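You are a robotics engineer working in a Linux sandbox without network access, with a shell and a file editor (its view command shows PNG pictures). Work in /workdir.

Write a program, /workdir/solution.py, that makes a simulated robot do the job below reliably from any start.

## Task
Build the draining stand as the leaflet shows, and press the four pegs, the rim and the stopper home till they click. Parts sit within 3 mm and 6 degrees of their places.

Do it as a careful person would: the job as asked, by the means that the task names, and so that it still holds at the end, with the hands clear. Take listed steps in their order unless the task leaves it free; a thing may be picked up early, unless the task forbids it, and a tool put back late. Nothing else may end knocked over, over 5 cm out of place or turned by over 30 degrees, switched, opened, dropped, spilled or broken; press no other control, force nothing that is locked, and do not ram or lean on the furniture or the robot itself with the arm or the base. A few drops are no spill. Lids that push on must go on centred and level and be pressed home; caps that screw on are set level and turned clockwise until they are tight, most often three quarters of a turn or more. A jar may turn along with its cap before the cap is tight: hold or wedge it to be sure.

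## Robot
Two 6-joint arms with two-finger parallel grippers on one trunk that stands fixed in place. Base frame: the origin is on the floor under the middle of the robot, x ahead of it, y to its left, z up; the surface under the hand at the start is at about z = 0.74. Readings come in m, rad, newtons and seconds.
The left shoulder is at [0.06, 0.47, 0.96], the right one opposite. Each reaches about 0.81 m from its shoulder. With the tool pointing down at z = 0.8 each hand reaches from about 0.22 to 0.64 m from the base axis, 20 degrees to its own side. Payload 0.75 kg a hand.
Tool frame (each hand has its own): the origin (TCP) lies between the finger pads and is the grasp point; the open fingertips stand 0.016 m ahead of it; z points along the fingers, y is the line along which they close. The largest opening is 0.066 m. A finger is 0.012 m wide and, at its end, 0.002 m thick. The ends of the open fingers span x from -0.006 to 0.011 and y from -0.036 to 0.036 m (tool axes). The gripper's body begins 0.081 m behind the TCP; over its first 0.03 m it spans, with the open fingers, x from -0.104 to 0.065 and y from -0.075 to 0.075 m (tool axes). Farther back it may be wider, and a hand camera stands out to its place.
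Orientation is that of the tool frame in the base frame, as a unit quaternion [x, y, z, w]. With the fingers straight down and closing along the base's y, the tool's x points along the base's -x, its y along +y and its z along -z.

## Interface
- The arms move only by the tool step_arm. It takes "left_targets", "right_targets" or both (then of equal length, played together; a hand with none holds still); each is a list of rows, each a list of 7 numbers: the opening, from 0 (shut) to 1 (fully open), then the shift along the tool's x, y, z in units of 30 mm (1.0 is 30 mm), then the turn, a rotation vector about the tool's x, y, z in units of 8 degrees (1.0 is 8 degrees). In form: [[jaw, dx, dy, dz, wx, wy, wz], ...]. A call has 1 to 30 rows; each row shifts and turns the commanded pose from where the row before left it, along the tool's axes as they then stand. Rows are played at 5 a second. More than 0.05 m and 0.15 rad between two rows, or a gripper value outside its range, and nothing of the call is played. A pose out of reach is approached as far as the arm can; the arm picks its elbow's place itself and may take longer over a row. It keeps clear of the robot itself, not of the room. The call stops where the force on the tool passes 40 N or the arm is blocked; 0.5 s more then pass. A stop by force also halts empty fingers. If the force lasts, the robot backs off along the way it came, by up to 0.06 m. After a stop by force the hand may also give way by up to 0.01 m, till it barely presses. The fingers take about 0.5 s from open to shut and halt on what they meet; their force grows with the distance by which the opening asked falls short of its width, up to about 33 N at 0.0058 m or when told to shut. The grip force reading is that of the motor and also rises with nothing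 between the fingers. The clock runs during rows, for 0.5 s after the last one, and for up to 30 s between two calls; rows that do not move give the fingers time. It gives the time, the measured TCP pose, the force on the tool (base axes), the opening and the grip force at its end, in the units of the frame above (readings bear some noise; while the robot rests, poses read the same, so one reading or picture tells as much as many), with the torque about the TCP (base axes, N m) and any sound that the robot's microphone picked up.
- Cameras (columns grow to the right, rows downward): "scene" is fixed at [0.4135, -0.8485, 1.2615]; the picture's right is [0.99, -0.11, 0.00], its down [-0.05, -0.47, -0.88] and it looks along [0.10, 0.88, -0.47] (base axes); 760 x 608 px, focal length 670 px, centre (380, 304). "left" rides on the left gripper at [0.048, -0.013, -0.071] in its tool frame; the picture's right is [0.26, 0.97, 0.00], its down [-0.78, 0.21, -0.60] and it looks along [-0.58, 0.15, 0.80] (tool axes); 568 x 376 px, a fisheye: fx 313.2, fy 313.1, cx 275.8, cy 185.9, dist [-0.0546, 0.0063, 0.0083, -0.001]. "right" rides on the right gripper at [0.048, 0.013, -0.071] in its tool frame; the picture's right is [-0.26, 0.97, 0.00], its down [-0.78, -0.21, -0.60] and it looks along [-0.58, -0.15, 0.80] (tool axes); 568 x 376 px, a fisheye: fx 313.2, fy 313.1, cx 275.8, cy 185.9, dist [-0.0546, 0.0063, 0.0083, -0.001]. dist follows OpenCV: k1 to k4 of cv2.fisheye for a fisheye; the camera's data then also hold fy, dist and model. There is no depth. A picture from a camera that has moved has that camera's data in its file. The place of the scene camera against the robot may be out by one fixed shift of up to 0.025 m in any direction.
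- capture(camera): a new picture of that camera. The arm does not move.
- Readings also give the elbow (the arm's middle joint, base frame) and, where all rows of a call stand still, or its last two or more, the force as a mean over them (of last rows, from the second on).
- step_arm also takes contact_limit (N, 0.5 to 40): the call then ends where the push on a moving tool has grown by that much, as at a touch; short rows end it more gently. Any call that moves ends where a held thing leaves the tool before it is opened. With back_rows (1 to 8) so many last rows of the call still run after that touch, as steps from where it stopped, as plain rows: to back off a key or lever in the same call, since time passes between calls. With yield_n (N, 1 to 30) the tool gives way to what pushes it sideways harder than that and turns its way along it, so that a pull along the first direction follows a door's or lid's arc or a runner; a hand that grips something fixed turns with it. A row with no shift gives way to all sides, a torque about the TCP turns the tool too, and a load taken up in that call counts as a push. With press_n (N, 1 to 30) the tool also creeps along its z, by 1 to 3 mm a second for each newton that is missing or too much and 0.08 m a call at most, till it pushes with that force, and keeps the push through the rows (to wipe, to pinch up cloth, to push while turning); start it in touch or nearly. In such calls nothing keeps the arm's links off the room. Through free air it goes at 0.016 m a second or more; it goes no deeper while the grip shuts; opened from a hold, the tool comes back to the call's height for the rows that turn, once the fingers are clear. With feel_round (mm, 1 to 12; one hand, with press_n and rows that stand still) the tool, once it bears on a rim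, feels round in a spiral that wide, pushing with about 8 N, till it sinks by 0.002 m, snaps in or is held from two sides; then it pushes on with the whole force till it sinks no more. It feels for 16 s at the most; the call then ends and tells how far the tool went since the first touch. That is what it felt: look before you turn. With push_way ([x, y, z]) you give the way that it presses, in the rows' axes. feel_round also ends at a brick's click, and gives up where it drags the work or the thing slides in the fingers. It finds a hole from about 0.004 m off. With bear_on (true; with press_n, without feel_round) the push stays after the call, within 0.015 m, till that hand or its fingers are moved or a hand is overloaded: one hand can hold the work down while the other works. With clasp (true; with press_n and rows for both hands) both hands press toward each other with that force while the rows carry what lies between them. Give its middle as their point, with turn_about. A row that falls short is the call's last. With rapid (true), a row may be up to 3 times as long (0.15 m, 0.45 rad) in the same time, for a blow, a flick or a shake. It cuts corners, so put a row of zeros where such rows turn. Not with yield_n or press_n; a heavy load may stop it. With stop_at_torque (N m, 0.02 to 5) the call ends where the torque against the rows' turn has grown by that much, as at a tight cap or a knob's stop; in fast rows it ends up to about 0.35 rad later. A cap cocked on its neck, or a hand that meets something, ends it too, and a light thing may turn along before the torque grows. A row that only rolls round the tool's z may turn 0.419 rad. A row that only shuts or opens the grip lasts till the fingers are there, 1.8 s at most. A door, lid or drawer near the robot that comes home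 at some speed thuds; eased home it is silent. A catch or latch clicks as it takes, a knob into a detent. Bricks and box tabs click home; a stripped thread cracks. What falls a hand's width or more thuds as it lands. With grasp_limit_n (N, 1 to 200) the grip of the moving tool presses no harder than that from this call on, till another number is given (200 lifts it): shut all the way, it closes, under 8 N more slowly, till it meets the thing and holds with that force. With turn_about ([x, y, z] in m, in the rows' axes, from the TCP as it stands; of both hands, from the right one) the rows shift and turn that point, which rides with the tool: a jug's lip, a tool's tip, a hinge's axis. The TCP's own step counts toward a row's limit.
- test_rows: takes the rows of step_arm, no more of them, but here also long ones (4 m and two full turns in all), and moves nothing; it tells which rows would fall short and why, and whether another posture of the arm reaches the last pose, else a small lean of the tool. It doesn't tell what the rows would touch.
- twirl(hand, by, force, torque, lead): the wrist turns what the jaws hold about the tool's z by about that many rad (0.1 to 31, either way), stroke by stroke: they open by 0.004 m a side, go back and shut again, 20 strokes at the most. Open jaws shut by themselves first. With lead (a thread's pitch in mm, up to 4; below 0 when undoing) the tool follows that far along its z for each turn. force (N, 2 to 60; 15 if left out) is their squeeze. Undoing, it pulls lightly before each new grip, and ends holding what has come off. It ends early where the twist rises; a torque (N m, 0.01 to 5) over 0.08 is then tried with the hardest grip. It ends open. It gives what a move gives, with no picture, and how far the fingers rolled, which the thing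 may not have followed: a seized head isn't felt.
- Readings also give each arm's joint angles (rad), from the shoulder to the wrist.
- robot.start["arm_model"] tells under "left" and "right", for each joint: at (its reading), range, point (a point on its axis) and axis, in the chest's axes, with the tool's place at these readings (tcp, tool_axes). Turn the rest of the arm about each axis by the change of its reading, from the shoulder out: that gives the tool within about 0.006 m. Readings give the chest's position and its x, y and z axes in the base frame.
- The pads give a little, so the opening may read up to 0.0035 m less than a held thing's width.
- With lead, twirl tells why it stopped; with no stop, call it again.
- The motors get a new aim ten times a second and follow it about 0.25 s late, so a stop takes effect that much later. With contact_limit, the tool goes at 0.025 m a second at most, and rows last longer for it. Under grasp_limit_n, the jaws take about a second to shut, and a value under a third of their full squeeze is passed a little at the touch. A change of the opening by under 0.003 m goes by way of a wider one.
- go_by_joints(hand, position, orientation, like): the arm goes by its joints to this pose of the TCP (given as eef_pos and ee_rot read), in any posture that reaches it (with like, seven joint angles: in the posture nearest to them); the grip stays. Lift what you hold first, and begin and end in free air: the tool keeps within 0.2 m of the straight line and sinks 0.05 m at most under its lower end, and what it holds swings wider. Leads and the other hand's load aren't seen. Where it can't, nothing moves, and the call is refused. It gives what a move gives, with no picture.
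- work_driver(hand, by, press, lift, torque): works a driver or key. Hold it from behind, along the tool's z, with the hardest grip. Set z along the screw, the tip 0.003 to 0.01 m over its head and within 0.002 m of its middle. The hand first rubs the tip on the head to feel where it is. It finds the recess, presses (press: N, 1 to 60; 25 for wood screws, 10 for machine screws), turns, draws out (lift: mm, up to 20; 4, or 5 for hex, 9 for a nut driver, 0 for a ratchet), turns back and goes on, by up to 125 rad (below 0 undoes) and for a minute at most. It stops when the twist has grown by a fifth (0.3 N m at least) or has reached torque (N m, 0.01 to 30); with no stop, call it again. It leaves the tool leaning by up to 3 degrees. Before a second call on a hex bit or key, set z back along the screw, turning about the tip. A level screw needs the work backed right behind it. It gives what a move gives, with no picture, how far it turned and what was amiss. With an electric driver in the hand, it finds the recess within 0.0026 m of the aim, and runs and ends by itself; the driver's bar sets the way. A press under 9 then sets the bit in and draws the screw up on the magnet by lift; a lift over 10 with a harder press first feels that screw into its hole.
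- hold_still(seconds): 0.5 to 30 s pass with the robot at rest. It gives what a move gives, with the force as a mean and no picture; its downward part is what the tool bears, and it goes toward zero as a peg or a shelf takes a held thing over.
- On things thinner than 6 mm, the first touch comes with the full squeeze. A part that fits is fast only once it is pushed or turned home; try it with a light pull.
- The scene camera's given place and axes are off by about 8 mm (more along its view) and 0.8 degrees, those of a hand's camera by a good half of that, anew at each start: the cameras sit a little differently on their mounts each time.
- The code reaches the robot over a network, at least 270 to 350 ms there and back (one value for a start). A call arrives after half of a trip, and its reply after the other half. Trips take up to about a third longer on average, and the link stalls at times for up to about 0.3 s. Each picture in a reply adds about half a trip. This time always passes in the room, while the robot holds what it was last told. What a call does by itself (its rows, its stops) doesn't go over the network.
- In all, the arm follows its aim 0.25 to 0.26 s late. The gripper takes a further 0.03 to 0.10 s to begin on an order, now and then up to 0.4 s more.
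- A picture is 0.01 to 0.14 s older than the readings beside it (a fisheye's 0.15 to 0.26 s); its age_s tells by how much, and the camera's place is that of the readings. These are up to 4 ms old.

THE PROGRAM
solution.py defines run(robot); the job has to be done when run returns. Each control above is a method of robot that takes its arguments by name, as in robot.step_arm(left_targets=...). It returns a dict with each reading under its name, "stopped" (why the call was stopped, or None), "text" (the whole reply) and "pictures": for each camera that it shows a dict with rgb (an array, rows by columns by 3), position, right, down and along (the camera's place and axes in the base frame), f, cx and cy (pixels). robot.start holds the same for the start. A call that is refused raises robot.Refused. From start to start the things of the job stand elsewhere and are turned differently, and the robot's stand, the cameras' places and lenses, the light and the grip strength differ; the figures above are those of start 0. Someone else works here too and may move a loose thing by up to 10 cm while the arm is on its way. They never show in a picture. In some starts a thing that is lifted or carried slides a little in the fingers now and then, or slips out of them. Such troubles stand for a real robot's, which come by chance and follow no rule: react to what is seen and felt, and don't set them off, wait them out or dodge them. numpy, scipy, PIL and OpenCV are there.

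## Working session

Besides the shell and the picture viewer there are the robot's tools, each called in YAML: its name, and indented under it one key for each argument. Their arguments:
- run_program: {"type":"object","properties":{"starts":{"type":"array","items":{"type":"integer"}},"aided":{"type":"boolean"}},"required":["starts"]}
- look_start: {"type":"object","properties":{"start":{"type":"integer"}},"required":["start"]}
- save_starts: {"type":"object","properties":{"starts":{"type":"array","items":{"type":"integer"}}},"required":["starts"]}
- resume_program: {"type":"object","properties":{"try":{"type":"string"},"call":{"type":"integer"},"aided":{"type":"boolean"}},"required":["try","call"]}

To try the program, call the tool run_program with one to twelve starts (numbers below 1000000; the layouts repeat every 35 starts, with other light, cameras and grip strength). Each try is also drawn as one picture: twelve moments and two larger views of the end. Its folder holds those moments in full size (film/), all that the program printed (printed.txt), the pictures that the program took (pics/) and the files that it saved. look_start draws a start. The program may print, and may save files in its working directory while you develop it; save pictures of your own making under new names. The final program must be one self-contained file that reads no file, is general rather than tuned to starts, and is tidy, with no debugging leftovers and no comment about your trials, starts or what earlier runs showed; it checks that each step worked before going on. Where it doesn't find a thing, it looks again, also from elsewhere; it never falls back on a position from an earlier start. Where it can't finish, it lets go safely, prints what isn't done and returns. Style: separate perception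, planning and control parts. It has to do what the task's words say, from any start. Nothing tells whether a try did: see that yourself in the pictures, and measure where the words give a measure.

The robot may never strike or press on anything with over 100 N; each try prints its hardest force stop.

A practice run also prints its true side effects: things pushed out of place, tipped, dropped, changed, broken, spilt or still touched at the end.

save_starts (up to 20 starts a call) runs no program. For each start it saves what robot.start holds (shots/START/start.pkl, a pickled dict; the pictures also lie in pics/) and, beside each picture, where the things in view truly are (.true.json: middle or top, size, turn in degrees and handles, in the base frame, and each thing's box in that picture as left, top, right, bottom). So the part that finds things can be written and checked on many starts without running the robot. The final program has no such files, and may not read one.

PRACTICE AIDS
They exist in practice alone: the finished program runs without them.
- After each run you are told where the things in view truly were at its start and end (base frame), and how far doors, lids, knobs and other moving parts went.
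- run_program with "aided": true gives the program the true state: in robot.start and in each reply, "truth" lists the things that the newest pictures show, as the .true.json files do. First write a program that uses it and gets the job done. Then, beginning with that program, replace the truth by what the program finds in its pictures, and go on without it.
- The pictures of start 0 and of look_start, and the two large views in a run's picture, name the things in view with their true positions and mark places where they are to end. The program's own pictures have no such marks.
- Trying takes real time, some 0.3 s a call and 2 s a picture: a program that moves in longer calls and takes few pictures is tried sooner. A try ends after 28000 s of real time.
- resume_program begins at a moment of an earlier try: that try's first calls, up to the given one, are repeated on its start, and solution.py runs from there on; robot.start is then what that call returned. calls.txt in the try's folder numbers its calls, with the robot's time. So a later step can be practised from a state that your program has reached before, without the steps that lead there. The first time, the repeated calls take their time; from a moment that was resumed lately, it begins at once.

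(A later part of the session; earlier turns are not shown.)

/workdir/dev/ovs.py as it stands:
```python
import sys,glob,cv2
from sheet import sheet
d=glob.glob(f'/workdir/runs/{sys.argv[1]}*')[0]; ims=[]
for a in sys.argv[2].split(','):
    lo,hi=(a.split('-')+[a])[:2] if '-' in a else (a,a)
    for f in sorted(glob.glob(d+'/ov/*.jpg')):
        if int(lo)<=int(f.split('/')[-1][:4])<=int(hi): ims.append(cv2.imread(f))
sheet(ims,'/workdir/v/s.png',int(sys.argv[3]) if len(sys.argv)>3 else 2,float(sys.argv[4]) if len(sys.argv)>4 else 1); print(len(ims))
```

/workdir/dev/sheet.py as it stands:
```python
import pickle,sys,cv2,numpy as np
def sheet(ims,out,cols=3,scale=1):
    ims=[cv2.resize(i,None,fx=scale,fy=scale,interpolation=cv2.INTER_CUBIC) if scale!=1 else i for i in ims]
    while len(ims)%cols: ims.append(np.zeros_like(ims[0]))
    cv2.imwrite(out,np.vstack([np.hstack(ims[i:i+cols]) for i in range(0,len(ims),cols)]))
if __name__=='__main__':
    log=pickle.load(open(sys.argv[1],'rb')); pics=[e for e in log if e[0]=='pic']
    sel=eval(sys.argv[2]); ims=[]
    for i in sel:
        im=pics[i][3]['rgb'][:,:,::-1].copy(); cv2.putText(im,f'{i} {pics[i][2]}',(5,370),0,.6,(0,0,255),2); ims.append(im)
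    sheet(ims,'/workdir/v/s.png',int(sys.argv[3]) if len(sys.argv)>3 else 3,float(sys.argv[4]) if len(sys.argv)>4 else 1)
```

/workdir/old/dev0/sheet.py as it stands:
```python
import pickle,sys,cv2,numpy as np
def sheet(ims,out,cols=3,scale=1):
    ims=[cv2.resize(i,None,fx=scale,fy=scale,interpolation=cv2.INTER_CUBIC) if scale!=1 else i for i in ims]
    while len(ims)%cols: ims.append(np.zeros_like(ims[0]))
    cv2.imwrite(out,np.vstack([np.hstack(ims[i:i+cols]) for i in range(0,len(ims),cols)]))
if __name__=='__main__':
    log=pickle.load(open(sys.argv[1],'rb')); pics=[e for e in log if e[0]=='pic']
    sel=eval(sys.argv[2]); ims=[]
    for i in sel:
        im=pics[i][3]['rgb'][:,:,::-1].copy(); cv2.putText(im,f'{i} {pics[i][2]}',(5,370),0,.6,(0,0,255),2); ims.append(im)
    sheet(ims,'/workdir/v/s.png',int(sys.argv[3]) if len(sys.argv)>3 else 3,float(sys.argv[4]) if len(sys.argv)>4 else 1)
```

run_program:
  starts: [175,176,177,178,179,180,181,182,183,184,185,186]

```text
start 175: the program ran to its end; ended at 1507 s after 534 calls; force stops 1, the hardest at 40 N; side effects: none; picture: runs/024_start175/film.png
truly, at the start (base frame, m): draining base middle [0.525, 0.065, 0.763], turned -90.0 degrees; plate rail middle [0.365, 0.33, 0.761], turned -90.0 degrees; plate rail middle [0.42, 0.33, 0.761], turned -90.0 degrees; peg bar middle [0.329, 0.007, 0.762], turned -90.0 degrees; plate hoop middle [0.55, 0.435, 0.802], turned -90.0 degrees; plate hoop middle [0.55, 0.399, 0.802], turned -90.0 degrees; plate hoop middle [0.55, 0.363, 0.802], turned -90.0 degrees; plate hoop middle [0.55, 0.327, 0.802], turned -90.0 degrees; plate hoop middle [0.55, 0.291, 0.802], turned -90.0 degrees; plate hoop middle [0.55, 0.255, 0.802], turned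 -90.0 degrees; drain grid middle [0.381, -0.257, 0.756], turned -68.0 degrees; cutlery sleeve middle [0.498, -0.407, 0.768], turned 174.0 degrees; glass peg middle [0.585, -0.147, 0.806], turned -90.0 degrees; glass peg middle [0.585, -0.192, 0.806], turned -90.0 degrees; glass peg middle [0.585, -0.237, 0.806], turned -90.0 degrees; glass peg middle [0.585, -0.282, 0.806], turned -90.0 degrees
truly, at the end (base frame, m): draining base middle [0.436, 0.069, 0.763], turned -88.0 degrees; plate rail middle [0.365, 0.33, 0.761], turned -90.0 degrees; plate rail middle [0.42, 0.33, 0.761], turned -90.0 degrees; peg bar middle [0.374, 0.102, 0.77], turned -88.0 degrees; plate hoop middle [0.55, 0.435, 0.802], turned -90.0 degrees; plate hoop middle [0.55, 0.399, 0.802], turned -90.0 degrees; plate hoop middle [0.55, 0.363, 0.802], turned -90.0 degrees; plate hoop middle [0.55, 0.327, 0.802], turned -90.0 degrees; plate hoop middle [0.55, 0.291, 0.802], turned -90.0 degrees; plate hoop middle [0.55, 0.255, 0.802], turned -90.0 degrees; cutlery sleeve middle [0.485, -0.033, 0.802], turned -68.0 degrees; glass peg middle [0.558, 0.003, 0.759], turned -161.0 degrees; glass peg middle [0.373, 0.124, 0.814], turned -14.0 degrees; glass peg middle [0.374, 0.079, 0.814], turned -90.0 degrees; glass peg middle [0.375, 0.036, 0.814], turned 160.0 degrees; sleeve rim middle [0.485, -0.033, 0.846], turned -174.0 degrees
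Setback: the sleeve slipped out of the fingers.
Setback: the sleeve is not home.
Setback: the sleeve is not home.
Setback: the rim slipped out of the fingers.
Setback: the rim does not enter its seat.
Setback: the stopper slipped out of the fingers.
Setback: the peg bar slipped out of the fingers.
Setback: the peg slipped out of the fingers.
Setback: the fingers do not get down beside the peg.
Setback: the fingers do not get down beside the peg.
Setback: the fingers do not get down beside the peg.
Setback: the fingers do not get down beside the peg.
Setback: the fingers do not get down beside the peg.
Setback: the fingers do not get down beside the peg.
Setback: the fingers do not get down beside the peg.
Setback: the left arm was stopped in row 5 (left hand): the force on the tool passed its limit at 40 N (the readings are from after the stop); the commanded pose is now the measured one.
GIVEN UP peg
Setback: the peg slipped out of the fingers.
Setback: the peg slipped out of the fingers.
Setback: the peg slipped out of the fingers.
Setback: the peg is not where it was.

start 176: the program ran to its end; ended at 1062 s after 352 calls; force stops 0; side effects: none; picture: runs/024_start176/film.png
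truly, at the start (base frame, m): draining base middle [0.53, 0.014, 0.763], turned -90.0 degrees; plate rail middle [0.584, 0.465, 0.749], turned 175.0 degrees; plate rail middle [0.376, 0.372, 0.761], turned 62.0 degrees; peg bar middle [0.375, 0.014, 0.762], turned -90.0 degrees; plate hoop middle [0.553, 0.385, 0.802], turned -90.0 degrees; plate hoop middle [0.553, 0.349, 0.802], turned -90.0 degrees; plate hoop middle [0.553, 0.313, 0.802], turned -90.0 degrees; plate hoop middle [0.554, 0.277, 0.802], turned -90.0 degrees; plate hoop middle [0.554, 0.241, 0.802], turned -90.0 degrees; plate hoop middle [0.554, 0.205, 0.802], turned -90.0 degrees; drain grid middle [0.489, -0.443, 0.744], turned 70.0 degrees; cutlery sleeve middle [0.57, -0.415, 0.782], turned 83.0 degrees; glass peg middle [0.591, -0.198, 0.806], turned -90.0 degrees; glass peg middle [0.591, -0.243, 0.806], turned -90.0 degrees; glass peg middle [0.591, -0.288, 0.806], turned -90.0 degrees; glass peg middle [0.591, -0.333, 0.806], turned -90.0 degrees
truly, at the end (base frame, m): draining base middle [0.53, 0.015, 0.763], turned -90.0 degrees; plate rail middle [0.376, 0.372, 0.761], turned 62.0 degrees; peg bar middle [0.435, -0.253, 0.762], turned -119.0 degrees; plate hoop middle [0.554, 0.277, 0.802], turned -90.0 degrees; plate hoop middle [0.554, 0.241, 0.802], turned -90.0 degrees; plate hoop middle [0.554, 0.205, 0.802], turned -90.0 degrees; cutlery sleeve middle [0.576, -0.089, 0.802], turned 50.0 degrees; glass peg middle [0.591, -0.198, 0.806], turned -90.0 degrees; glass peg middle [0.591, -0.243, 0.806], turned -90.0 degrees; glass peg middle [0.591, -0.288, 0.806], turned -90.0 degrees; glass peg middle [0.591, -0.333, 0.806], turned -90.0 degrees; sleeve rim middle [0.576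, -0.089, 0.846], turned 169.0 degrees; outlet stopper middle [0.475, -0.09, 0.77], turned -173.0 degrees; hoop block middle [0.554, 0.295, 0.764], turned -90.0 degrees; peg block middle [0.591, -0.265, 0.763], turned -90.0 degrees
Setback: the grid slipped out of the fingers.
Setback: the sleeve slipped out of the fingers.
Setback: the rim slipped out of the fingers.
Setback: no hand can take the rim to its seat.
Setback: the stopper slipped out of the fingers.
Setback: the peg bar slipped out of the fingers.
Setback: no hand can take the peg bar to its seat.
Setback: no hand can get at the peg bar.
Setback: no hand can get at the peg bar.
GIVEN UP peg bar

start 177: the program ran to its end; ended at 1267 s after 441 calls; force stops 0; side effects: none; picture: runs/024_start177/film.png
truly, at the start (base frame, m): draining base middle [0.525, 0.015, 0.763], turned -90.0 degrees; plate rail middle [0.322, 0.24, 0.761], turned 82.0 degrees; plate rail middle [0.437, 0.42, 0.76], turned 96.0 degrees; peg bar middle [0.37, 0.015, 0.762], turned -90.0 degrees; plate hoop middle [0.55, 0.385, 0.802], turned -90.0 degrees; plate hoop middle [0.55, 0.349, 0.802], turned -90.0 degrees; plate hoop middle [0.55, 0.313, 0.802], turned -90.0 degrees; plate hoop middle [0.55, 0.277, 0.802], turned -90.0 degrees; plate hoop middle [0.55, 0.241, 0.802], turned -90.0 degrees; plate hoop middle [0.55, 0.205, 0.802], turned -90.0 degrees; drain grid middle [0.52, -0.226, 0.756], turned 6.0 degrees; cutlery sleeve middle [0.523, -0.423, 0.782], turned 57.0 degrees; glass peg middle [0.585, -0.197, 0.806], turned -90.0 degrees; glass peg middle [0.585, -0.242, 0.806], turned -90.0 degrees; glass peg middle [0.585, -0.287, 0.806], turned -90.0 degrees; glass peg middle [0.585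, -0.332, 0.806], turned -90.0 degrees
truly, at the end (base frame, m): draining base middle [0.434, 0.021, 0.763], turned -89.0 degrees; plate rail middle [0.505, 0.056, 0.769], turned -89.0 degrees; plate rail middle [0.435, 0.055, 0.769], turned 91.0 degrees; peg bar middle [0.389, 0.288, 0.762], turned -90.0 degrees; plate hoop middle [0.469, 0.097, 0.806], turned -89.0 degrees; plate hoop middle [0.47, 0.07, 0.806], turned -89.0 degrees; plate hoop middle [0.47, 0.042, 0.806], turned -89.0 degrees; plate hoop middle [0.471, 0.014, 0.806], turned -89.0 degrees; plate hoop middle [0.468, 0.126, 0.806], turned -89.0 degrees; plate hoop middle [0.471, -0.014, 0.806], turned -89.0 degrees; drain grid middle [0.52, -0.226, 0.756], turned 6.0 degrees; cutlery sleeve middle [0.523, -0.423, 0.782], turned 57.0 degrees; glass peg middle [0.585, -0.198, 0.806], turned -90.0 degrees; glass peg middle [0.585, -0.243, 0.806], turned -90.0 degrees; glass peg middle [0.585, -0.288, 0.806], turned -90.0 degrees; glass peg middle [0.585, -0.333, 0.806], turned -90.0 degrees
Setback: the hoop slipped out of the fingers.
Setback: the hoop slipped out of the fingers.
Setback: the hoop slipped out of the fingers.
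Setback: the left arm has no free way.
Setback: the hoop slipped out of the fingers.
Setback: the hoop slipped out of the fingers.
Setback: the hoop slipped out of the fingers.
Setback: the hoop slipped out of the fingers.

start 178: the program ran to its end; ended at 1150 s after 431 calls; force stops 0; side effects: none; picture: runs/024_start178/film.png
truly, at the start (base frame, m): draining base middle [0.525, 0.015, 0.763], turned -90.0 degrees; plate rail middle [0.331, 0.311, 0.761], turned -99.0 degrees; plate rail middle [0.439, 0.307, 0.761], turned 94.0 degrees; peg bar middle [0.37, 0.015, 0.762], turned -90.0 degrees; plate hoop middle [0.55, 0.385, 0.802], turned -90.0 degrees; plate hoop middle [0.55, 0.349, 0.802], turned -90.0 degrees; plate hoop middle [0.55, 0.313, 0.802], turned -90.0 degrees; plate hoop middle [0.55, 0.277, 0.802], turned -90.0 degrees; plate hoop middle [0.55, 0.241, 0.802], turned -90.0 degrees; plate hoop middle [0.55, 0.205, 0.802], turned -90.0 degrees; drain grid middle [0.457, -0.296, 0.756], turned -17.0 degrees; cutlery sleeve middle [0.433, -0.374, 0.794], turned -14.0 degrees; glass peg middle [0.585, -0.197, 0.806], turned -90.0 degrees; glass peg middle [0.585, -0.242, 0.806], turned -90.0 degrees; glass peg middle [0.585, -0.287, 0.806], turned -90.0 degrees; glass peg middle [0.585, -0.332, 0.806], turned -90.0 degrees
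truly, at the end (base frame, m): draining base middle [0.525, 0.015, 0.763], turned -90.0 degrees; plate rail middle [0.331, 0.311, 0.761], turned -99.0 degrees; plate rail middle [0.439, 0.307, 0.761], turned 94.0 degrees; peg bar middle [0.463, 0.049, 0.77], turned -90.0 degrees; plate hoop middle [0.55, 0.385, 0.802], turned -90.0 degrees; plate hoop middle [0.55, 0.349, 0.802], turned -90.0 degrees; plate hoop middle [0.55, 0.313, 0.802], turned -90.0 degrees; plate hoop middle [0.55, 0.277, 0.802], turned -90.0 degrees; plate hoop middle [0.55, 0.241, 0.802], turned -90.0 degrees; plate hoop middle [0.55, 0.205, 0.802], turned -90.0 degrees; cutlery sleeve middle [0.569, -0.09, 0.802], turned -70.0 degrees; glass peg middle [0.463, 0.116, 0.814], turned -36.0 degrees; glass peg middle [0.463, 0.072, 0.814], turned -175.0 degrees; glass peg middle [0.463, 0.027, 0.814], turned -50.0 degrees; glass peg middle [0.463, -0.017, 0.814], turned 176.0 degrees; sleeve rim middle [0.569, -0.09, 0.846], turned -126.0 degrees
Setback: the sleeve slipped out of the fingers.
Setback: the rim slipped out of the fingers.
Setback: the peg bar slipped out of the fingers.
Setback: the peg slipped out of the fingers.
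Setback: the peg slipped out of the fingers.
Setback: the peg slipped out of the fingers.
Setback: the peg slipped out of the fingers.
Setback: the grip on the peg is 0 mm wide.

start 179: the program ran to its end; ended at 1184 s after 418 calls; force stops 0; side effects: none; picture: runs/024_start179/film.png
truly, at the start (base frame, m): draining base middle [0.525, 0.015, 0.763], turned -90.0 degrees; plate rail middle [0.551, 0.455, 0.749], turned 3.0 degrees; plate rail middle [0.42, 0.28, 0.761], turned -90.0 degrees; peg bar middle [0.331, 0.116, 0.762], turned -88.0 degrees; plate hoop middle [0.55, 0.385, 0.802], turned -90.0 degrees; plate hoop middle [0.55, 0.349, 0.802], turned -90.0 degrees; plate hoop middle [0.55, 0.313, 0.802], turned -90.0 degrees; plate hoop middle [0.55, 0.277, 0.802], turned -90.0 degrees; plate hoop middle [0.55, 0.241, 0.802], turned -90.0 degrees; plate hoop middle [0.55, 0.205, 0.802], turned -90.0 degrees; drain grid middle [0.597, -0.43, 0.744], turned -68.0 degrees; cutlery sleeve middle [0.671, -0.305, 0.782], turned -178.0 degrees; glass peg middle [0.585, -0.197, 0.806], turned -90.0 degrees; glass peg middle [0.585, -0.242, 0.806], turned -90.0 degrees; glass peg middle [0.585, -0.287, 0.806], turned -90.0 degrees; glass peg middle [0.585, -0.332, 0.806], turned -90.0 degrees
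truly, at the end (base frame, m): draining base middle [0.484, 0.02, 0.763], turned -89.0 degrees; plate rail middle [0.485, 0.053, 0.769], turned 91.0 degrees; plate rail middle [0.555, 0.054, 0.769], turned -89.0 degrees; peg bar middle [0.331, 0.116, 0.762], turned -88.0 degrees; plate hoop middle [0.52, 0.096, 0.806], turned -89.0 degrees; plate hoop middle [0.519, 0.124, 0.806], turned -90.0 degrees; plate hoop middle [0.52, 0.068, 0.806], turned -89.0 degrees; plate hoop middle [0.52, 0.04, 0.806], turned -89.0 degrees; plate hoop middle [0.521, 0.012, 0.806], turned -89.0 degrees; plate hoop middle [0.521, -0.016, 0.806], turned 91.0 degrees; drain grid middle [0.597, -0.43, 0.744], turned -68.0 degrees; cutlery sleeve middle [0.671, -0.305, 0.782], turned -178.0 degrees; glass peg middle [0.585, -0.198, 0.806], turned -90.0 degrees; glass peg middle [0.585, -0.243, 0.806], turned -90.0 degrees; glass peg middle [0.585, -0.288, 0.806], turned -90.0 degrees; glass peg middle [0.585, -0.333, 0.806], turned -90.0 degrees
Setback: the hoop slipped out of the fingers.
Setback: the hoop slipped out of the fingers.
Setback: the hoop slipped out of the fingers.
Setback: the hoop slipped out of the fingers.
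Setback: the hoop slipped out of the fingers.
Setback: the hoop cannot be put in as it is held.

start 180: the program ran to its end; ended at 455 s after 165 calls; force stops 0; side effects: dr hoop6 is still touched; picture: runs/024_start180/film.png
truly, at the start (base frame, m): draining base middle [0.529, 0.02, 0.763], turned -89.0 degrees; plate rail middle [0.357, 0.247, 0.761], turned -106.0 degrees; plate rail middle [0.42, 0.283, 0.761], turned -89.0 degrees; peg bar middle [0.374, 0.017, 0.762], turned -89.0 degrees; plate hoop middle [0.548, 0.39, 0.802], turned -89.0 degrees; plate hoop middle [0.548, 0.354, 0.802], turned -89.0 degrees; plate hoop middle [0.549, 0.318, 0.802], turned -89.0 degrees; plate hoop middle [0.55, 0.282, 0.802], turned -89.0 degrees; plate hoop middle [0.55, 0.246, 0.802], turned -89.0 degrees; plate hoop middle [0.551, 0.21, 0.802], turned -89.0 degrees; drain grid middle [0.412, -0.366, 0.756], turned -1.0 degrees; cutlery sleeve middle [0.512, -0.288, 0.794], turned 6.0 degrees; glass peg middle [0.593, -0.192, 0.806], turned -89.0 degrees; glass peg middle [0.594, -0.237, 0.806], turned -89.0 degrees; glass peg middle [0.594, -0.282, 0.806], turned -89.0 degrees; glass peg middle [0.595, -0.327, 0.806], turned -89.0 degrees
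truly, at the end (base frame, m): draining base middle [0.485, 0.026, 0.763], turned -88.0 degrees; plate rail middle [0.555, 0.062, 0.769], turned -88.0 degrees; plate rail middle [0.486, 0.059, 0.769], turned 92.0 degrees; peg bar middle [0.435, 0.467, 0.75], turned 0.0 degrees; plate hoop middle [0.548, 0.39, 0.802], turned -89.0 degrees; plate hoop middle [0.548, 0.354, 0.802], turned -89.0 degrees; plate hoop middle [0.549, 0.318, 0.802], turned -89.0 degrees; plate hoop middle [0.55, 0.282, 0.802], turned -89.0 degrees; plate hoop middle [0.68, 0.09, 0.77], turned 107.0 degrees; plate hoop middle [0.634, 0.009, 0.823], turned 176.0 degrees; drain grid middle [0.412, -0.366, 0.756], turned -1.0 degrees; cutlery sleeve middle [0.512, -0.288, 0.794], turned 6.0 degrees; glass peg middle [0.593, -0.192, 0.806], turned -89.0 degrees; glass peg middle [0.594, -0.237, 0.806], turned -89.0 degrees; glass peg middle [0.594, -0.282, 0.806], turned -89.0 degrees; glass peg middle [0.595, -0.327, 0.806], turned -89.0 degrees
Setback: the hoop cannot be put down as it is held.
Setback: the hoop cannot be put down as it is held.
Setback: the hoop cannot be put down as it is held.
Setback: the hoop cannot be put down as it is held.
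Setback: the hoop cannot be put down as it is held.
Setback: the hoop cannot be put down as it is held.
Setback: the hoop cannot be put down as it is held.
Setback: the hoop cannot be put down as it is held.
Setback: the hoop cannot be put down as it is held.
Setback: the hoop cannot be put down as it is held.
GIVEN UP hoop
Setback: the hoop cannot be put down as it is held.
Setback: the hoop cannot be put down as it is held.
Setback: the hoop cannot be put down as it is held.
Setback: the hoop cannot be put down as it is held.
Setback: the hoop cannot be put down as it is held.
Setback: the hoop cannot be put down as it is held.
Setback: the hoop cannot be put down as it is held.
Setback: the hoop cannot be put down as it is held.
Setback: the hoop cannot be put down as it is held.
Setback: the hoop cannot be put down as it is held.
Setback: the hoop cannot be put down as it is held.
GIVEN UP hoop
Setback: the hoop cannot be put down as it is held.
Setback: the hoop cannot be put down as it is held.
Setback: the hoop cannot be put down as it is held.
Setback: the hoop cannot be put down as it is held.
Setback: the hoop cannot be put down as it is held.
Setback: the hoop cannot be put down as it is held.
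Setback: the hoop cannot be put down as it is held.
Setback: the hoop cannot be put down as it is held.
Setback: the hoop cannot be put down as it is held.
Setback: the hoop cannot be put down as it is held.
Setback: the hoop cannot be put down as it is held.
GIVEN UP hoop
Setback: the hoop cannot be put down as it is held.
Setback: the hoop cannot be put down as it is held.
Setback: the hoop cannot be put down as it is held.
Setback: the hoop cannot be put down as it is held.
Setback: the hoop cannot be put down as it is held.
Setback: the hoop cannot be put down as it is held.
Setback: the hoop cannot be put down as it is held.
Setback: the hoop cannot be put down as it is held.
Setback: the hoop cannot be put down as it is held.
Setback: the hoop cannot be put down as it is held.
Setback: the hoop cannot be put down as it is held.
GIVEN UP hoop
Setback: the hoop cannot be put down as it is held.
Setback: the hoop cannot be put down as it is held.
Setback: the hoop cannot be put down as it is held.
Setback: the hoop cannot be put down as it is held.

start 181: the program ran to its end; ended at 1858 s after 641 calls; force stops 0; side effects: none; picture: runs/024_start181/film.png
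truly, at the start (base frame, m): draining base middle [0.471, 0.112, 0.763], turned -90.0 degrees; plate rail middle [0.482, 0.574, 0.749], turned -8.0 degrees; plate rail middle [0.365, 0.376, 0.761], turned -90.0 degrees; peg bar middle [0.304, 0.17, 0.762], turned -83.0 degrees; plate hoop middle [0.494, 0.482, 0.802], turned -90.0 degrees; plate hoop middle [0.494, 0.446, 0.802], turned -90.0 degrees; plate hoop middle [0.494, 0.41, 0.802], turned -90.0 degrees; plate hoop middle [0.495, 0.374, 0.802], turned -90.0 degrees; plate hoop middle [0.495, 0.338, 0.802], turned -90.0 degrees; plate hoop middle [0.495, 0.302, 0.802], turned -90.0 degrees; drain grid middle [0.416, -0.352, 0.744], turned -38.0 degrees; cutlery sleeve middle [0.633, -0.156, 0.782], turned 163.0 degrees; glass peg middle [0.532, -0.1, 0.806], turned -90.0 degrees; glass peg middle [0.532, -0.145, 0.806], turned -90.0 degrees; glass peg middle [0.533, -0.19, 0.806], turned -90.0 degrees; glass peg middle [0.533, -0.235, 0.806], turned -90.0 degrees
truly, at the end (base frame, m): draining base middle [0.471, 0.112, 0.763], turned -90.0 degrees; plate rail middle [0.482, 0.574, 0.749], turned -8.0 degrees; plate rail middle [0.365, 0.376, 0.761], turned -90.0 degrees; peg bar middle [0.409, 0.146, 0.77], turned -90.0 degrees; plate hoop middle [0.494, 0.482, 0.802], turned -90.0 degrees; plate hoop middle [0.494, 0.446, 0.802], turned -90.0 degrees; plate hoop middle [0.494, 0.41, 0.802], turned -90.0 degrees; plate hoop middle [0.495, 0.374, 0.802], turned -90.0 degrees; plate hoop middle [0.495, 0.338, 0.802], turned -90.0 degrees; plate hoop middle [0.495, 0.302, 0.802], turned -90.0 degrees; drain grid middle [0.517, 0.008, 0.764], turned -100.0 degrees; cutlery sleeve middle [0.611, -0.036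, 0.768], turned 180.0 degrees; glass peg middle [0.408, 0.212, 0.814], turned 177.0 degrees; glass peg middle [0.408, 0.168, 0.814], turned -26.0 degrees; glass peg middle [0.408, 0.079, 0.814], turned -133.0 degrees; sleeve rim middle [0.355, -0.162, 0.76], turned -73.0 degrees
Setback: the grid slipped out of the fingers.
Setback: the sleeve slipped out of the fingers.
Setback: the sleeve slipped out of the fingers.
Setback: the sleeve is not where it was.
Setback: the sleeve slipped out of the fingers.
Setback: no hand can get at the sleeve.
Setback: no hand can get at the sleeve.
GIVEN UP sleeve
Setback: the stopper slipped out of the fingers.
Setback: the peg bar slipped out of the fingers.
Setback: the peg slipped out of the fingers.
Setback: the peg slipped out of the fingers.
Setback: the peg slipped out of the fingers.
Setback: the peg slipped out of the fingers.
Setback: the grip on the peg is 0 mm wide.
Setback: the peg cannot be found.
Setback: the peg cannot be found.
GIVEN UP peg

start 182: the program ran to its end; ended at 2089 s after 752 calls; force stops 0; side effects: dr peg4 on the floor; picture: runs/024_start182/film.png
truly, at the start (base frame, m): draining base middle [0.575, 0.015, 0.763], turned -90.0 degrees; plate rail middle [0.362, 0.193, 0.758], turned -95.0 degrees; plate rail middle [0.461, 0.303, 0.761], turned 83.0 degrees; peg bar middle [0.388, -0.043, 0.762], turned -83.0 degrees; plate hoop middle [0.6, 0.385, 0.802], turned -90.0 degrees; plate hoop middle [0.6, 0.349, 0.802], turned -90.0 degrees; plate hoop middle [0.6, 0.313, 0.802], turned -90.0 degrees; plate hoop middle [0.6, 0.277, 0.802], turned -90.0 degrees; plate hoop middle [0.6, 0.241, 0.802], turned -90.0 degrees; plate hoop middle [0.6, 0.205, 0.802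], turned -90.0 degrees; drain grid middle [0.434, -0.228, 0.756], turned -41.0 degrees; cutlery sleeve middle [0.594, -0.419, 0.788], turned 105.0 degrees; glass peg middle [0.635, -0.197, 0.806], turned -90.0 degrees; glass peg middle [0.635, -0.242, 0.806], turned -90.0 degrees; glass peg middle [0.635, -0.287, 0.806], turned -90.0 degrees; glass peg middle [0.635, -0.332, 0.806], turned -90.0 degrees
truly, at the end (base frame, m): draining base middle [0.534, 0.025, 0.763], turned -89.0 degrees; plate rail middle [0.362, 0.193, 0.758], turned -95.0 degrees; plate rail middle [0.461, 0.303, 0.761], turned 83.0 degrees; peg bar middle [0.471, 0.057, 0.77], turned -89.0 degrees; plate hoop middle [0.6, 0.385, 0.802], turned -90.0 degrees; plate hoop middle [0.6, 0.349, 0.802], turned -90.0 degrees; plate hoop middle [0.6, 0.313, 0.802], turned -90.0 degrees; plate hoop middle [0.6, 0.277, 0.802], turned -90.0 degrees; plate hoop middle [0.6, 0.241, 0.802], turned -90.0 degrees; plate hoop middle [0.6, 0.205, 0.802], turned -90.0 degrees; drain grid middle [0.434, -0.228, 0.756], turned -41.0 degrees; cutlery sleeve middle [0.582, -0.078, 0.802], turned 166.0 degrees; glass peg middle [0.469, 0.123, 0.814], turned -20.0 degrees; glass peg middle [0.47, 0.079, 0.814], turned -31.0 degrees; glass peg middle [0.472, 0.035, 0.814], turned -172.0 degrees; glass peg middle [0.391, -0.666, 0.007], turned -134.0 degrees
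Setback: the fingers do not get down beside the grid.
Setback: the fingers do not get down beside the grid.
Setback: the fingers do not get down beside the grid.
Setback: the grid lies otherwise than it seemed.
Setback: the fingers do not get down beside the grid.
Setback: the grid lies otherwise than it seemed.
Setback: the fingers do not get down beside the grid.
Setback: the grid lies otherwise than it seemed.
Setback: the fingers do not get down beside the grid.
GIVEN UP grid
Setback: the sleeve slipped out of the fingers.
Setback: the grip on the sleeve is 4 mm wide.
Setback: the rim slipped out of the fingers.
Setback: the stopper lies otherwise than it seemed.
Setback: the peg slipped out of the fingers.
Setback: the peg cannot be found.
Setback: the peg cannot be found.
GIVEN UP stopper
Setback: the peg slipped out of the fingers.
Setback: the peg slipped out of the fingers.
Setback: the peg slipped out of the fingers.
Setback: the fingers do not get down beside the peg.
Setback: the fingers do not get down beside the peg.
Setback: the fingers do not get down beside the peg.
Setback: the grip on the peg is 0 mm wide.
Setback: the peg does not enter its seat.
Setback: the peg is not where it was.
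Setback: the peg is not where it was.
Setback: the peg is not where it was.
Setback: the peg is not where it was.
Setback: the peg is not where it was.
Setback: the peg is not where it was.
Setback: the peg is not where it was.
Setback: the peg is not where it was.
Setback: the peg is not where it was.
GIVEN UP peg

start 183: the program ran to its end; ended at 1290 s after 468 calls; force stops 0; side effects: none; picture: runs/024_start183/film.png
truly, at the start (base frame, m): draining base middle [0.525, 0.015, 0.763], turned -90.0 degrees; plate rail middle [0.365, 0.28, 0.761], turned -90.0 degrees; plate rail middle [0.42, 0.28, 0.761], turned -90.0 degrees; peg bar middle [0.37, 0.015, 0.762], turned -90.0 degrees; plate hoop middle [0.55, 0.385, 0.802], turned -90.0 degrees; plate hoop middle [0.55, 0.349, 0.802], turned -90.0 degrees; plate hoop middle [0.55, 0.313, 0.802], turned -90.0 degrees; plate hoop middle [0.55, 0.277, 0.802], turned -90.0 degrees; plate hoop middle [0.55, 0.241, 0.802], turned -90.0 degrees; plate hoop middle [0.55, 0.205, 0.802], turned -90.0 degrees; drain grid middle [0.398, -0.308, 0.756], turned 3.0 degrees; cutlery sleeve middle [0.481, -0.283, 0.794], turned 14.0 degrees; glass peg middle [0.585, -0.197, 0.806], turned -90.0 degrees; glass peg middle [0.585, -0.242, 0.806], turned -90.0 degrees; glass peg middle [0.585, -0.287, 0.806], turned -90.0 degrees; glass peg middle [0.585, -0.332, 0.806], turned -90.0 degrees
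truly, at the end (base frame, m): draining base middle [0.525, 0.015, 0.763], turned -90.0 degrees; plate rail middle [0.42, 0.28, 0.761], turned -90.0 degrees; peg bar middle [0.463, 0.049, 0.77], turned -90.0 degrees; plate hoop middle [0.55, 0.385, 0.802], turned -90.0 degrees; plate hoop middle [0.55, 0.349, 0.802], turned -90.0 degrees; plate hoop middle [0.55, 0.313, 0.802], turned -90.0 degrees; plate hoop middle [0.55, 0.277, 0.802], turned -90.0 degrees; plate hoop middle [0.55, 0.241, 0.802], turned -90.0 degrees; plate hoop middle [0.55, 0.205, 0.802], turned -90.0 degrees; cutlery sleeve middle [0.57, -0.09, 0.802], turned 89.0 degrees; glass peg middle [0.463, 0.115, 0.814], turned 162.0 degrees; glass peg middle [0.463, 0.071, 0.814], turned -48.0 degrees; glass peg middle [0.463, 0.027, 0.814], turned 12.0 degrees; glass peg middle [0.463, -0.017, 0.814], turned -85.0 degrees; sleeve rim middle [0.57, -0.09, 0.846], turned 10.0 degrees; outlet stopper middle [0.47, -0.089, 0.77], turned -28.0 degrees
Setback: the grid slipped out of the fingers.
Setback: the sleeve slipped out of the fingers.
Setback: the sleeve is not where it was.
Setback: the stopper slipped out of the fingers.
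Setback: the peg bar slipped out of the fingers.
Setback: the peg slipped out of the fingers.
Setback: the peg slipped out of the fingers.
Setback: the peg slipped out of the fingers.
Setback: the peg slipped out of the fingers.

start 184: the program ran to its end; ended at 2215 s after 765 calls; force stops 0; side effects: dr peg4 on the floor; picture: runs/024_start184/film.png
truly, at the start (base frame, m): draining base middle [0.525, 0.015, 0.763], turned -90.0 degrees; plate rail middle [0.365, 0.28, 0.761], turned -90.0 degrees; plate rail middle [0.56, 0.446, 0.749], turned -178.0 degrees; peg bar middle [0.366, 0.047, 0.762], turned -81.0 degrees; plate hoop middle [0.55, 0.385, 0.802], turned -90.0 degrees; plate hoop middle [0.55, 0.349, 0.802], turned -90.0 degrees; plate hoop middle [0.55, 0.313, 0.802], turned -90.0 degrees; plate hoop middle [0.55, 0.277, 0.802], turned -90.0 degrees; plate hoop middle [0.55, 0.241, 0.802], turned -90.0 degrees; plate hoop middle [0.55, 0.205, 0.802], turned -90.0 degrees; drain grid middle [0.506, -0.447, 0.744], turned -163.0 degrees; cutlery sleeve middle [0.335, -0.129, 0.794], turned -120.0 degrees; glass peg middle [0.585, -0.197, 0.806], turned -90.0 degrees; glass peg middle [0.585, -0.242, 0.806], turned -90.0 degrees; glass peg middle [0.585, -0.287, 0.806], turned -90.0 degrees; glass peg middle [0.585, -0.332, 0.806], turned -90.0 degrees
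truly, at the end (base frame, m): draining base middle [0.525, 0.015, 0.763], turned -90.0 degrees; plate rail middle [0.365, 0.28, 0.761], turned -90.0 degrees; plate rail middle [0.56, 0.446, 0.749], turned -178.0 degrees; peg bar middle [0.464, 0.049, 0.77], turned -90.0 degrees; plate hoop middle [0.55, 0.385, 0.802], turned -90.0 degrees; plate hoop middle [0.55, 0.349, 0.802], turned -90.0 degrees; plate hoop middle [0.55, 0.313, 0.802], turned -90.0 degrees; plate hoop middle [0.55, 0.277, 0.802], turned -90.0 degrees; plate hoop middle [0.55, 0.241, 0.802], turned -90.0 degrees; plate hoop middle [0.55, 0.205, 0.802], turned -90.0 degrees; drain grid middle [0.57, -0.09, 0.764], turned 32.0 degrees; cutlery sleeve middle [0.57, -0.09, 0.802], turned 136.0 degrees; glass peg middle [0.464, 0.115, 0.814], turned -69.0 degrees; glass peg middle [0.464, 0.071, 0.814], turned 113.0 degrees; glass peg middle [0.464, -0.018, 0.814], turned 27.0 degrees; sleeve rim middle [0.464, -0.236, 0.76], turned -58.0 degrees
Setback: the grid slipped out of the fingers.
Setback: the grid is not where it was.
Setback: the sleeve slipped out of the fingers.
Setback: the rim slipped out of the fingers.
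Setback: no hand can take the rim to its seat.
Setback: no hand can take the rim to its seat.
Setback: no hand can take the rim to its seat.
Setback: no hand can take the rim to its seat.
Setback: no hand can take the rim to its seat.
Setback: no hand can take the rim to its seat.
Setback: no hand can take the rim to its seat.
Setback: no hand can take the rim to its seat.
GIVEN UP rim
Setback: the stopper slipped out of the fingers.
Setback: the peg slipped out of the fingers.
Setback: the peg slipped out of the fingers.
Setback: the peg slipped out of the fingers.
Setback: the peg slipped out of the fingers.
Setback: the peg slipped out of the fingers.
Setback: the peg cannot be found.
Setback: the peg cannot be found.
GIVEN UP peg
Setback: the peg does not enter its seat.
Setback: the left arm has no free way.
Setback: the left arm has no free way.

start 185: the program ran to its end; ended at 1426 s after 514 calls; force stops 0; side effects: none; picture: runs/024_start185/film.png
truly, at the start (base frame, m): draining base middle [0.478, 0.111, 0.763], turned -89.0 degrees; plate rail middle [0.314, 0.373, 0.761], turned -89.0 degrees; plate rail middle [0.373, 0.505, 0.761], turned -105.0 degrees; peg bar middle [0.323, 0.108, 0.762], turned -89.0 degrees; plate hoop middle [0.497, 0.481, 0.802], turned -89.0 degrees; plate hoop middle [0.498, 0.445, 0.802], turned -89.0 degrees; plate hoop middle [0.498, 0.409, 0.802], turned -89.0 degrees; plate hoop middle [0.499, 0.373, 0.802], turned -89.0 degrees; plate hoop middle [0.499, 0.337, 0.802], turned -89.0 degrees; plate hoop middle [0.5, 0.301, 0.802], turned -89.0 degrees; drain grid middle [0.437, -0.153, 0.756], turned -76.0 degrees; cutlery sleeve middle [0.445, -0.351, 0.768], turned 9.0 degrees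; glass peg middle [0.541, -0.101, 0.806], turned -89.0 degrees; glass peg middle [0.542, -0.146, 0.806], turned -89.0 degrees; glass peg middle [0.543, -0.191, 0.806], turned -89.0 degrees; glass peg middle [0.544, -0.236, 0.806], turned -89.0 degrees
truly, at the end (base frame, m): draining base middle [0.48, 0.11, 0.763], turned -89.0 degrees; plate rail middle [0.314, 0.373, 0.761], turned -89.0 degrees; plate rail middle [0.373, 0.505, 0.761], turned -105.0 degrees; peg bar middle [0.417, 0.143, 0.77], turned -89.0 degrees; plate hoop middle [0.497, 0.481, 0.802], turned -89.0 degrees; plate hoop middle [0.498, 0.445, 0.802], turned -89.0 degrees; plate hoop middle [0.498, 0.409, 0.802], turned -89.0 degrees; plate hoop middle [0.499, 0.373, 0.802], turned -89.0 degrees; plate hoop middle [0.5, 0.337, 0.802], turned -89.0 degrees; plate hoop middle [0.5, 0.301, 0.802], turned -89.0 degrees; cutlery sleeve middle [0.527, 0.007, 0.802], turned 145.0 degrees; glass peg middle [0.416, 0.209, 0.814], turned 102.0 degrees; glass peg middle [0.416, 0.165, 0.814], turned 75.0 degrees; glass peg middle [0.418, 0.121, 0.814], turned -56.0 degrees; glass peg middle [0.418, 0.076, 0.814], turned -132.0 degrees; sleeve rim middle [0.527, 0.007, 0.846], turned -48.0 degrees
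Setback: the grid slipped out of the fingers.
Setback: the stopper slipped out of the fingers.
Setback: the peg bar slipped out of the fingers.
Setback: the peg slipped out of the fingers.
Setback: the peg lies otherwise than it seemed.
Setback: the peg slipped out of the fingers.
Setback: the peg slipped out of the fingers.
Setback: the peg lies otherwise than it seemed.
Setback: the peg slipped out of the fingers.
Setback: the peg lies otherwise than it seemed.
Setback: the peg cannot be put in as it is held.
Setback: the peg slipped out of the fingers.

start 186: the program ran to its end; ended at 1236 s after 450 calls; force stops 0; side effects: none; picture: runs/024_start186/film.png
truly, at the start (base frame, m): draining base middle [0.525, 0.015, 0.763], turned -90.0 degrees; plate rail middle [0.52, 0.472, 0.749], turned 178.0 degrees; plate rail middle [0.329, 0.33, 0.761], turned 102.0 degrees; peg bar middle [0.344, -0.017, 0.762], turned -71.0 degrees; plate hoop middle [0.55, 0.385, 0.802], turned -90.0 degrees; plate hoop middle [0.55, 0.349, 0.802], turned -90.0 degrees; plate hoop middle [0.55, 0.313, 0.802], turned -90.0 degrees; plate hoop middle [0.55, 0.277, 0.802], turned -90.0 degrees; plate hoop middle [0.55, 0.241, 0.802], turned -90.0 degrees; plate hoop middle [0.55, 0.205, 0.802], turned -90.0 degrees; drain grid middle [0.522, -0.195, 0.756], turned -94.0 degrees; cutlery sleeve middle [0.673, -0.333, 0.782], turned 109.0 degrees; glass peg middle [0.585, -0.197, 0.806], turned -90.0 degrees; glass peg middle [0.585, -0.242, 0.806], turned -90.0 degrees; glass peg middle [0.585, -0.287, 0.806], turned -90.0 degrees; glass peg middle [0.585, -0.332, 0.806], turned -90.0 degrees
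truly, at the end (base frame, m): draining base middle [0.525, 0.015, 0.763], turned -90.0 degrees; plate rail middle [0.52, 0.472, 0.749], turned 178.0 degrees; plate rail middle [0.329, 0.33, 0.761], turned 102.0 degrees; peg bar middle [0.463, 0.05, 0.77], turned 90.0 degrees; plate hoop middle [0.55, 0.385, 0.802], turned -90.0 degrees; plate hoop middle [0.55, 0.349, 0.802], turned -90.0 degrees; plate hoop middle [0.55, 0.313, 0.802], turned -90.0 degrees; plate hoop middle [0.55, 0.277, 0.802], turned -90.0 degrees; plate hoop middle [0.55, 0.241, 0.802], turned -90.0 degrees; plate hoop middle [0.55, 0.205, 0.802], turned -90.0 degrees; cutlery sleeve middle [0.571, -0.089, 0.802], turned 119.0 degrees; glass peg middle [0.463, 0.115, 0.814], turned -82.0 degrees; glass peg middle [0.463, 0.071, 0.814], turned -108.0 degrees; glass peg middle [0.463, -0.017, 0.814], turned 127.0 degrees; glass peg middle [0.463, 0.027, 0.814], turned -74.0 degrees; sleeve rim middle [0.571, -0.089, 0.846], turned 78.0 degrees
Setback: the sleeve slipped out of the fingers.
Setback: the rim slipped out of the fingers.
Setback: the stopper slipped out of the fingers.
Setback: the peg bar slipped out of the fingers.
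Setback: the peg bar lies otherwise than it seemed.
Setback: the peg slipped out of the fingers.
Setback: the peg slipped out of the fingers.
Setback: the peg slipped out of the fingers.
```

```bash
cd /workdir; echo == 180; grep -v "settle" runs/024_start180/say.txt | sed -n 1,75p | cut -c1-180; echo == 182;  sed -n 1,70p runs/024_start182/say.txt | cut -c1-180
```

```text
== 180
34 stock 0.83 cast [ 0.01 -0.03] [ 0.02 -0.02]
34    found peg bar 0.78 [370.55  15.48 762.08] T0
34    found rail 0.93 [417.37 282.74 761.01] T0
34    found rail 0.89 [354.27 245.2  760.9 ] T1
34    found sleeve 0.82 [ 507.24 -288.06  794.17] T0
34    found rim 0.84 [ 349.59 -269.8   759.29] T0
34    found grid 0.87 [ 406.55 -365.27  755.52] T0
34    found stopper 0.88 [ 596.8  -395.17  750.02] T0
34 == checkpoint rail real 189 cpu 29
34 base shift [-49.58   0.     0.  ]
34  aside peg bar to [433.21 467.11 740.  ] yaw 0
34  grip peg bar left cost 0.1 (0, 0, np.float64(11.0)) lean 0 gap 45
40    gripped 27.5 of 28.0
42    held 0.80 gap 27.5
42    set down at [433.21 467.11 750.  ] drop 0 unrest 0
49  grip base left cost 0.6 (0, -97.5, 12.5) lean 10 gap 21
54    gripped 3.7 of 4
59    hauled [480.4   24.98 752.17] -88.4
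59  grip rail left cost 1.2 (0, 0, np.float64(10.0)) lean 30 gap 39
66    gripped 21.6 of 22.0
68    held 0.88 gap 21.6
69    watch 0.00 -> 0.72
72    over ['base', 'rail']: miss 2.13 h 28.6 tilt 2.2 l0.89 r0.84 F [ 5.5 -2.6 -0.6] gap 21.6
75    aligned: miss 0.82 h 16.7 tilt 0.2  F [-1.8 -0.1 -3.4] gap 21.6
76    pecked: miss 1.40 h 8.5 tilt 0.2  F [-15.5   7.   -0.6] gap 21.6
77    press 3: miss 1.81 h 0.7 tilt 0.2  F [-1.1  0.7 12.8] gap 21.6
81    left True False rel [-34.22  71.82   7.29]: miss 0.17 h 0.8 tilt 0.4 l0.82 r0.91 
81 == checkpoint rail real 390 cpu 45
81  grip rail left cost 0.3 (0, 0, np.float64(10.0)) lean 10 gap 39
86    gripped 21.3 of 22.0
88    held 0.92 gap 21.3
91    watch 0.00 -> 0.81
94    over ['base', 'rail']: miss 3.13 h 28.0 tilt 0.8 l0.88 r0.94 F [-9.6  8.1 -2. ] gap 21.3
97    aligned: miss 0.84 h 19.6 tilt 0.1  F [ 2.3 -2.7 -3.1] gap 21.3
98    pecked: miss 0.77 h 8.3 tilt 0.3  F [ 0.8 -0.6  0.3] gap 21.3
99    press 3: miss 0.58 h 0.5 tilt 0.3  F [ 7.3 -5.9 13.5] gap 21.3
103    left True False rel [-33.67   2.48   7.21]: miss 0.89 h 0.6 tilt 0.5 l0.90 r0.97 
103 == checkpoint hoop real 463 cpu 48
103  grip hoop left cost 1.5 (0, 0, 86) lean 27 gap 25
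109    gripped 7.3 of 8
111    held 0.94 gap 7.3
112 INJECT drop of hoop at row 4/13
114 SETBACK the hoop slipped out of the fingers
128    found hoop 0.77 [637.73   0.83 755.83] T108
128  grip hoop left cost 1.5 (0, 0, 86) lean 27 gap 25
134    gripped 6.9 of 8
136    held 0.94 gap 6.9
137 INJECT drop of hoop at row 5/17
139 SETBACK the hoop slipped out of the fingers
153    found hoop 0.76 [691.87  49.99 771.59] T121
153  direct None staged inf
153 SETBACK no hand can get at the hoop
153  direct None staged inf
153 SETBACK no hand can get at the hoop
153 == checkpoint hoop real 631 cpu 69
153 GIVEN UP
156 == checkpoint hoop real 646 cpu 69
156  direct None staged inf
156  grip hoop right cost 3.3 (35, 0, 22) lean 43 gap 25
162    gripped 6.4 of 8
164    MOVED hoop [-5.71 -6.99  4.57  6.17 -0.06 13.81] 26 0.54 -> 52 0.70
164    held 0.70 gap 6.4
164 SETBACK the hoop cannot be put down as it is held
165 SETBACK the hoop cannot be put down as it is held
165 SETBACK the hoop cannot be put down as it is held
165 SETBACK the hoop cannot be put down as it is held
165 SETBACK the hoop cannot be put down as it is held
165 SETBACK the hoop cannot be put down as it is held
165 SETBACK the hoop cannot be put down as it is held
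165 SETBACK the hoop cannot be put down as it is held
165 SETBACK the hoop cannot be put down as it is held
165 == checkpoint hoop real 812 cpu 119
165 GIVEN UP
165 SETBACK the hoop cannot be put down as it is held
165 SETBACK the hoop cannot be put down as it is held
== 182
34 stock 0.81 cast [ 0.01 -0.02] [ 0.19 -0.09]
34    found peg bar 0.9 [388.71 -45.85 762.01] T0
34    found rail 0.95 [464.   298.99 760.94] T0
34    found rail 0.83 [364.49 189.42 757.18] T25
34    found sleeve 0.72 [ 593.15 -425.1   784.56] T13
34    found rim 0.84 [ 457.98 -380.45  759.51] T0
34    found grid 0.9 [ 431.75 -231.65  755.6 ] T0
34    found stopper 0.77 [ 707.23 -380.96  751.96] T90
34 == checkpoint grid real 197 cpu 32
34 base shift [-0.  0.  0.]
34  grip grid right cost 1.5 (0, 0, 7.3) lean 30 gap 66
39    settle [1.48 0.81 6.33]
40    settle [1.63 0.89 6.37]
41    settle [1.5  1.06 6.11]
41 SETBACK the fingers do not get down beside the grid
42  grip grid right cost 1.5 (0, 0, 7.3) lean 30 gap 66
45    MOVED grid [-0.32  6.1  -0.27  0.04 -0.14  0.  ] 11 0.10 -> 113 0.90
47    settle [1.16 0.63 6.58]
48    settle [1.27 0.7  6.58]
49    settle [1.37 0.81 6.48]
49 SETBACK the fingers do not get down beside the grid
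50  grip grid right cost 1.6 (0, 0, 7.3) lean 30 gap 66
52    MOVED grid [-2.4   2.12  0.78  0.74 -0.36  0.  ] 20 0.19 -> 103 0.93
54    settle [1.31 0.47 6.26]
55    settle [1.47 0.65 6.26]
56    settle [1.54 0.46 6.16]
56 SETBACK the fingers do not get down beside the grid
57  grip grid right cost 1.5 (0, 0, 7.3) lean 29 gap 66
60    MOVED grid [ -0.04 -11.75  -0.21  -0.52   0.28  -0.  ] 9 0.09 -> 108 0.85
60 SETBACK the grid lies otherwise than it seemed
73    MOVED peg bar [-2.8  -0.88  0.16 -0.07  0.8   0.43] 15 0.25 -> 44 0.76
73    found grid 0.87 [ 431.73 -229.51  755.81] T1
73  grip grid right cost 1.5 (0, 0, 7.3) lean 30 gap 66
75    MOVED grid [-1.49  7.64  0.27  0.44 -0.46  0.  ] 10 0.09 -> 105 0.84
77    settle [2.12 0.42 5.62]
78    settle [2.21 0.36 5.61]
79    settle [2.01 0.36 5.71]
79 SETBACK the fingers do not get down beside the grid
80  grip grid right cost 1.5 (0, 0, 7.3) lean 30 gap 66
84    MOVED grid [ 0.88 -9.49 -0.51 -0.01  0.55  0.  ] 14 0.13 -> 98 0.78
84 SETBACK the grid lies otherwise than it seemed
96    MOVED peg bar [-5.31  1.26  0.63 -0.12 -0.45  0.48] 27 0.18 -> 149 0.92
96    MOVED rim [-5.4   1.96  0.57 -0.14 -0.32  0.  ] 106 0.58 -> 172 0.93
96    found grid 0.71 [ 434.81 -231.93  755.55] T0
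96  grip grid right cost 1.5 (0, 0, 7.3) lean 30 gap 66
98    MOVED grid [ 0.48  5.71 -0.83  0.21 -0.27  0.  ] 17 0.14 -> 114 0.90
100    settle [1.91 0.54 6.35]
101    settle [2.47 0.95 6.59]
102    settle [2.68 0.79 6.3 ]
102 SETBACK the fingers do not get down beside the grid
103  grip grid right cost 1.6 (0, 0, 7.3) lean 30 gap 66
106    MOVED grid [-1.85 -7.79  0.84  0.08  0.04  0.  ] 12 0.11 -> 99 0.79
106 SETBACK the grid lies otherwise than it seemed
118    MOVED base [-2.45  0.51  0.05 -0.03 -0.02  0.27] 91 0.84 -> 107 0.99
118    found grid 0.89 [ 433.96 -231.32  755.46] T0
118  grip grid right cost 1.5 (0, 0, 7.3) lean 30 gap 66
121    MOVED grid [-1.03 -1.87 -0.35  0.11 -0.35 -0.  ] 84 0.77 -> 102 0.90
123    settle [-0.07  0.18  5.85]
124    settle [0.13 0.27 5.75]
125    settle [0.22 0.36 5.65]
125 SETBACK the fingers do not get down beside the grid
125 == checkpoint grid real 488 cpu 48
125 GIVEN UP
128 == checkpoint sleeve real 498 cpu 48
128  grip sleeve right cost 0.8 (0, 0, 72) lean 27 gap 66
130    MOVED sleeve [ 1.24  0.5  -3.05 -0.09 -0.23 -0.33] 86 0.53 -> 117 0.71
132    settle [0.63 0.37 0.22]
133    gripped 56.3 of 57
135    held 0.54 gap 56.3
135 INJECT drop of sleeve at row 18/26
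```

```bash
cd /workdir/dev; ls ../runs/024_start182/ov | head -30 | tr '\n' ' '; python ovs.py 024_start182 36-60 2 0.75
```

```text
0037r.jpg 0045r.jpg 0052r.jpg 0060r.jpg 0073l.jpg 0073r.jpg 0075r.jpg 0084r.jpg 0096l.jpg 0096r.jpg 0098r.jpg 0106r.jpg 0118l.jpg 0118r.jpg 0121r.jpg 0130r.jpg 0135r.jpg 0152l.jpg 0152r.jpg 0154r.jpg 0173l.jpg 0173r.jpg 0175r.jpg 0179l.jpg 0184r.jpg 0187r.jpg 0188l.jpg 0196r.jpg 0197l.jpg 0199r.jpg 4
```

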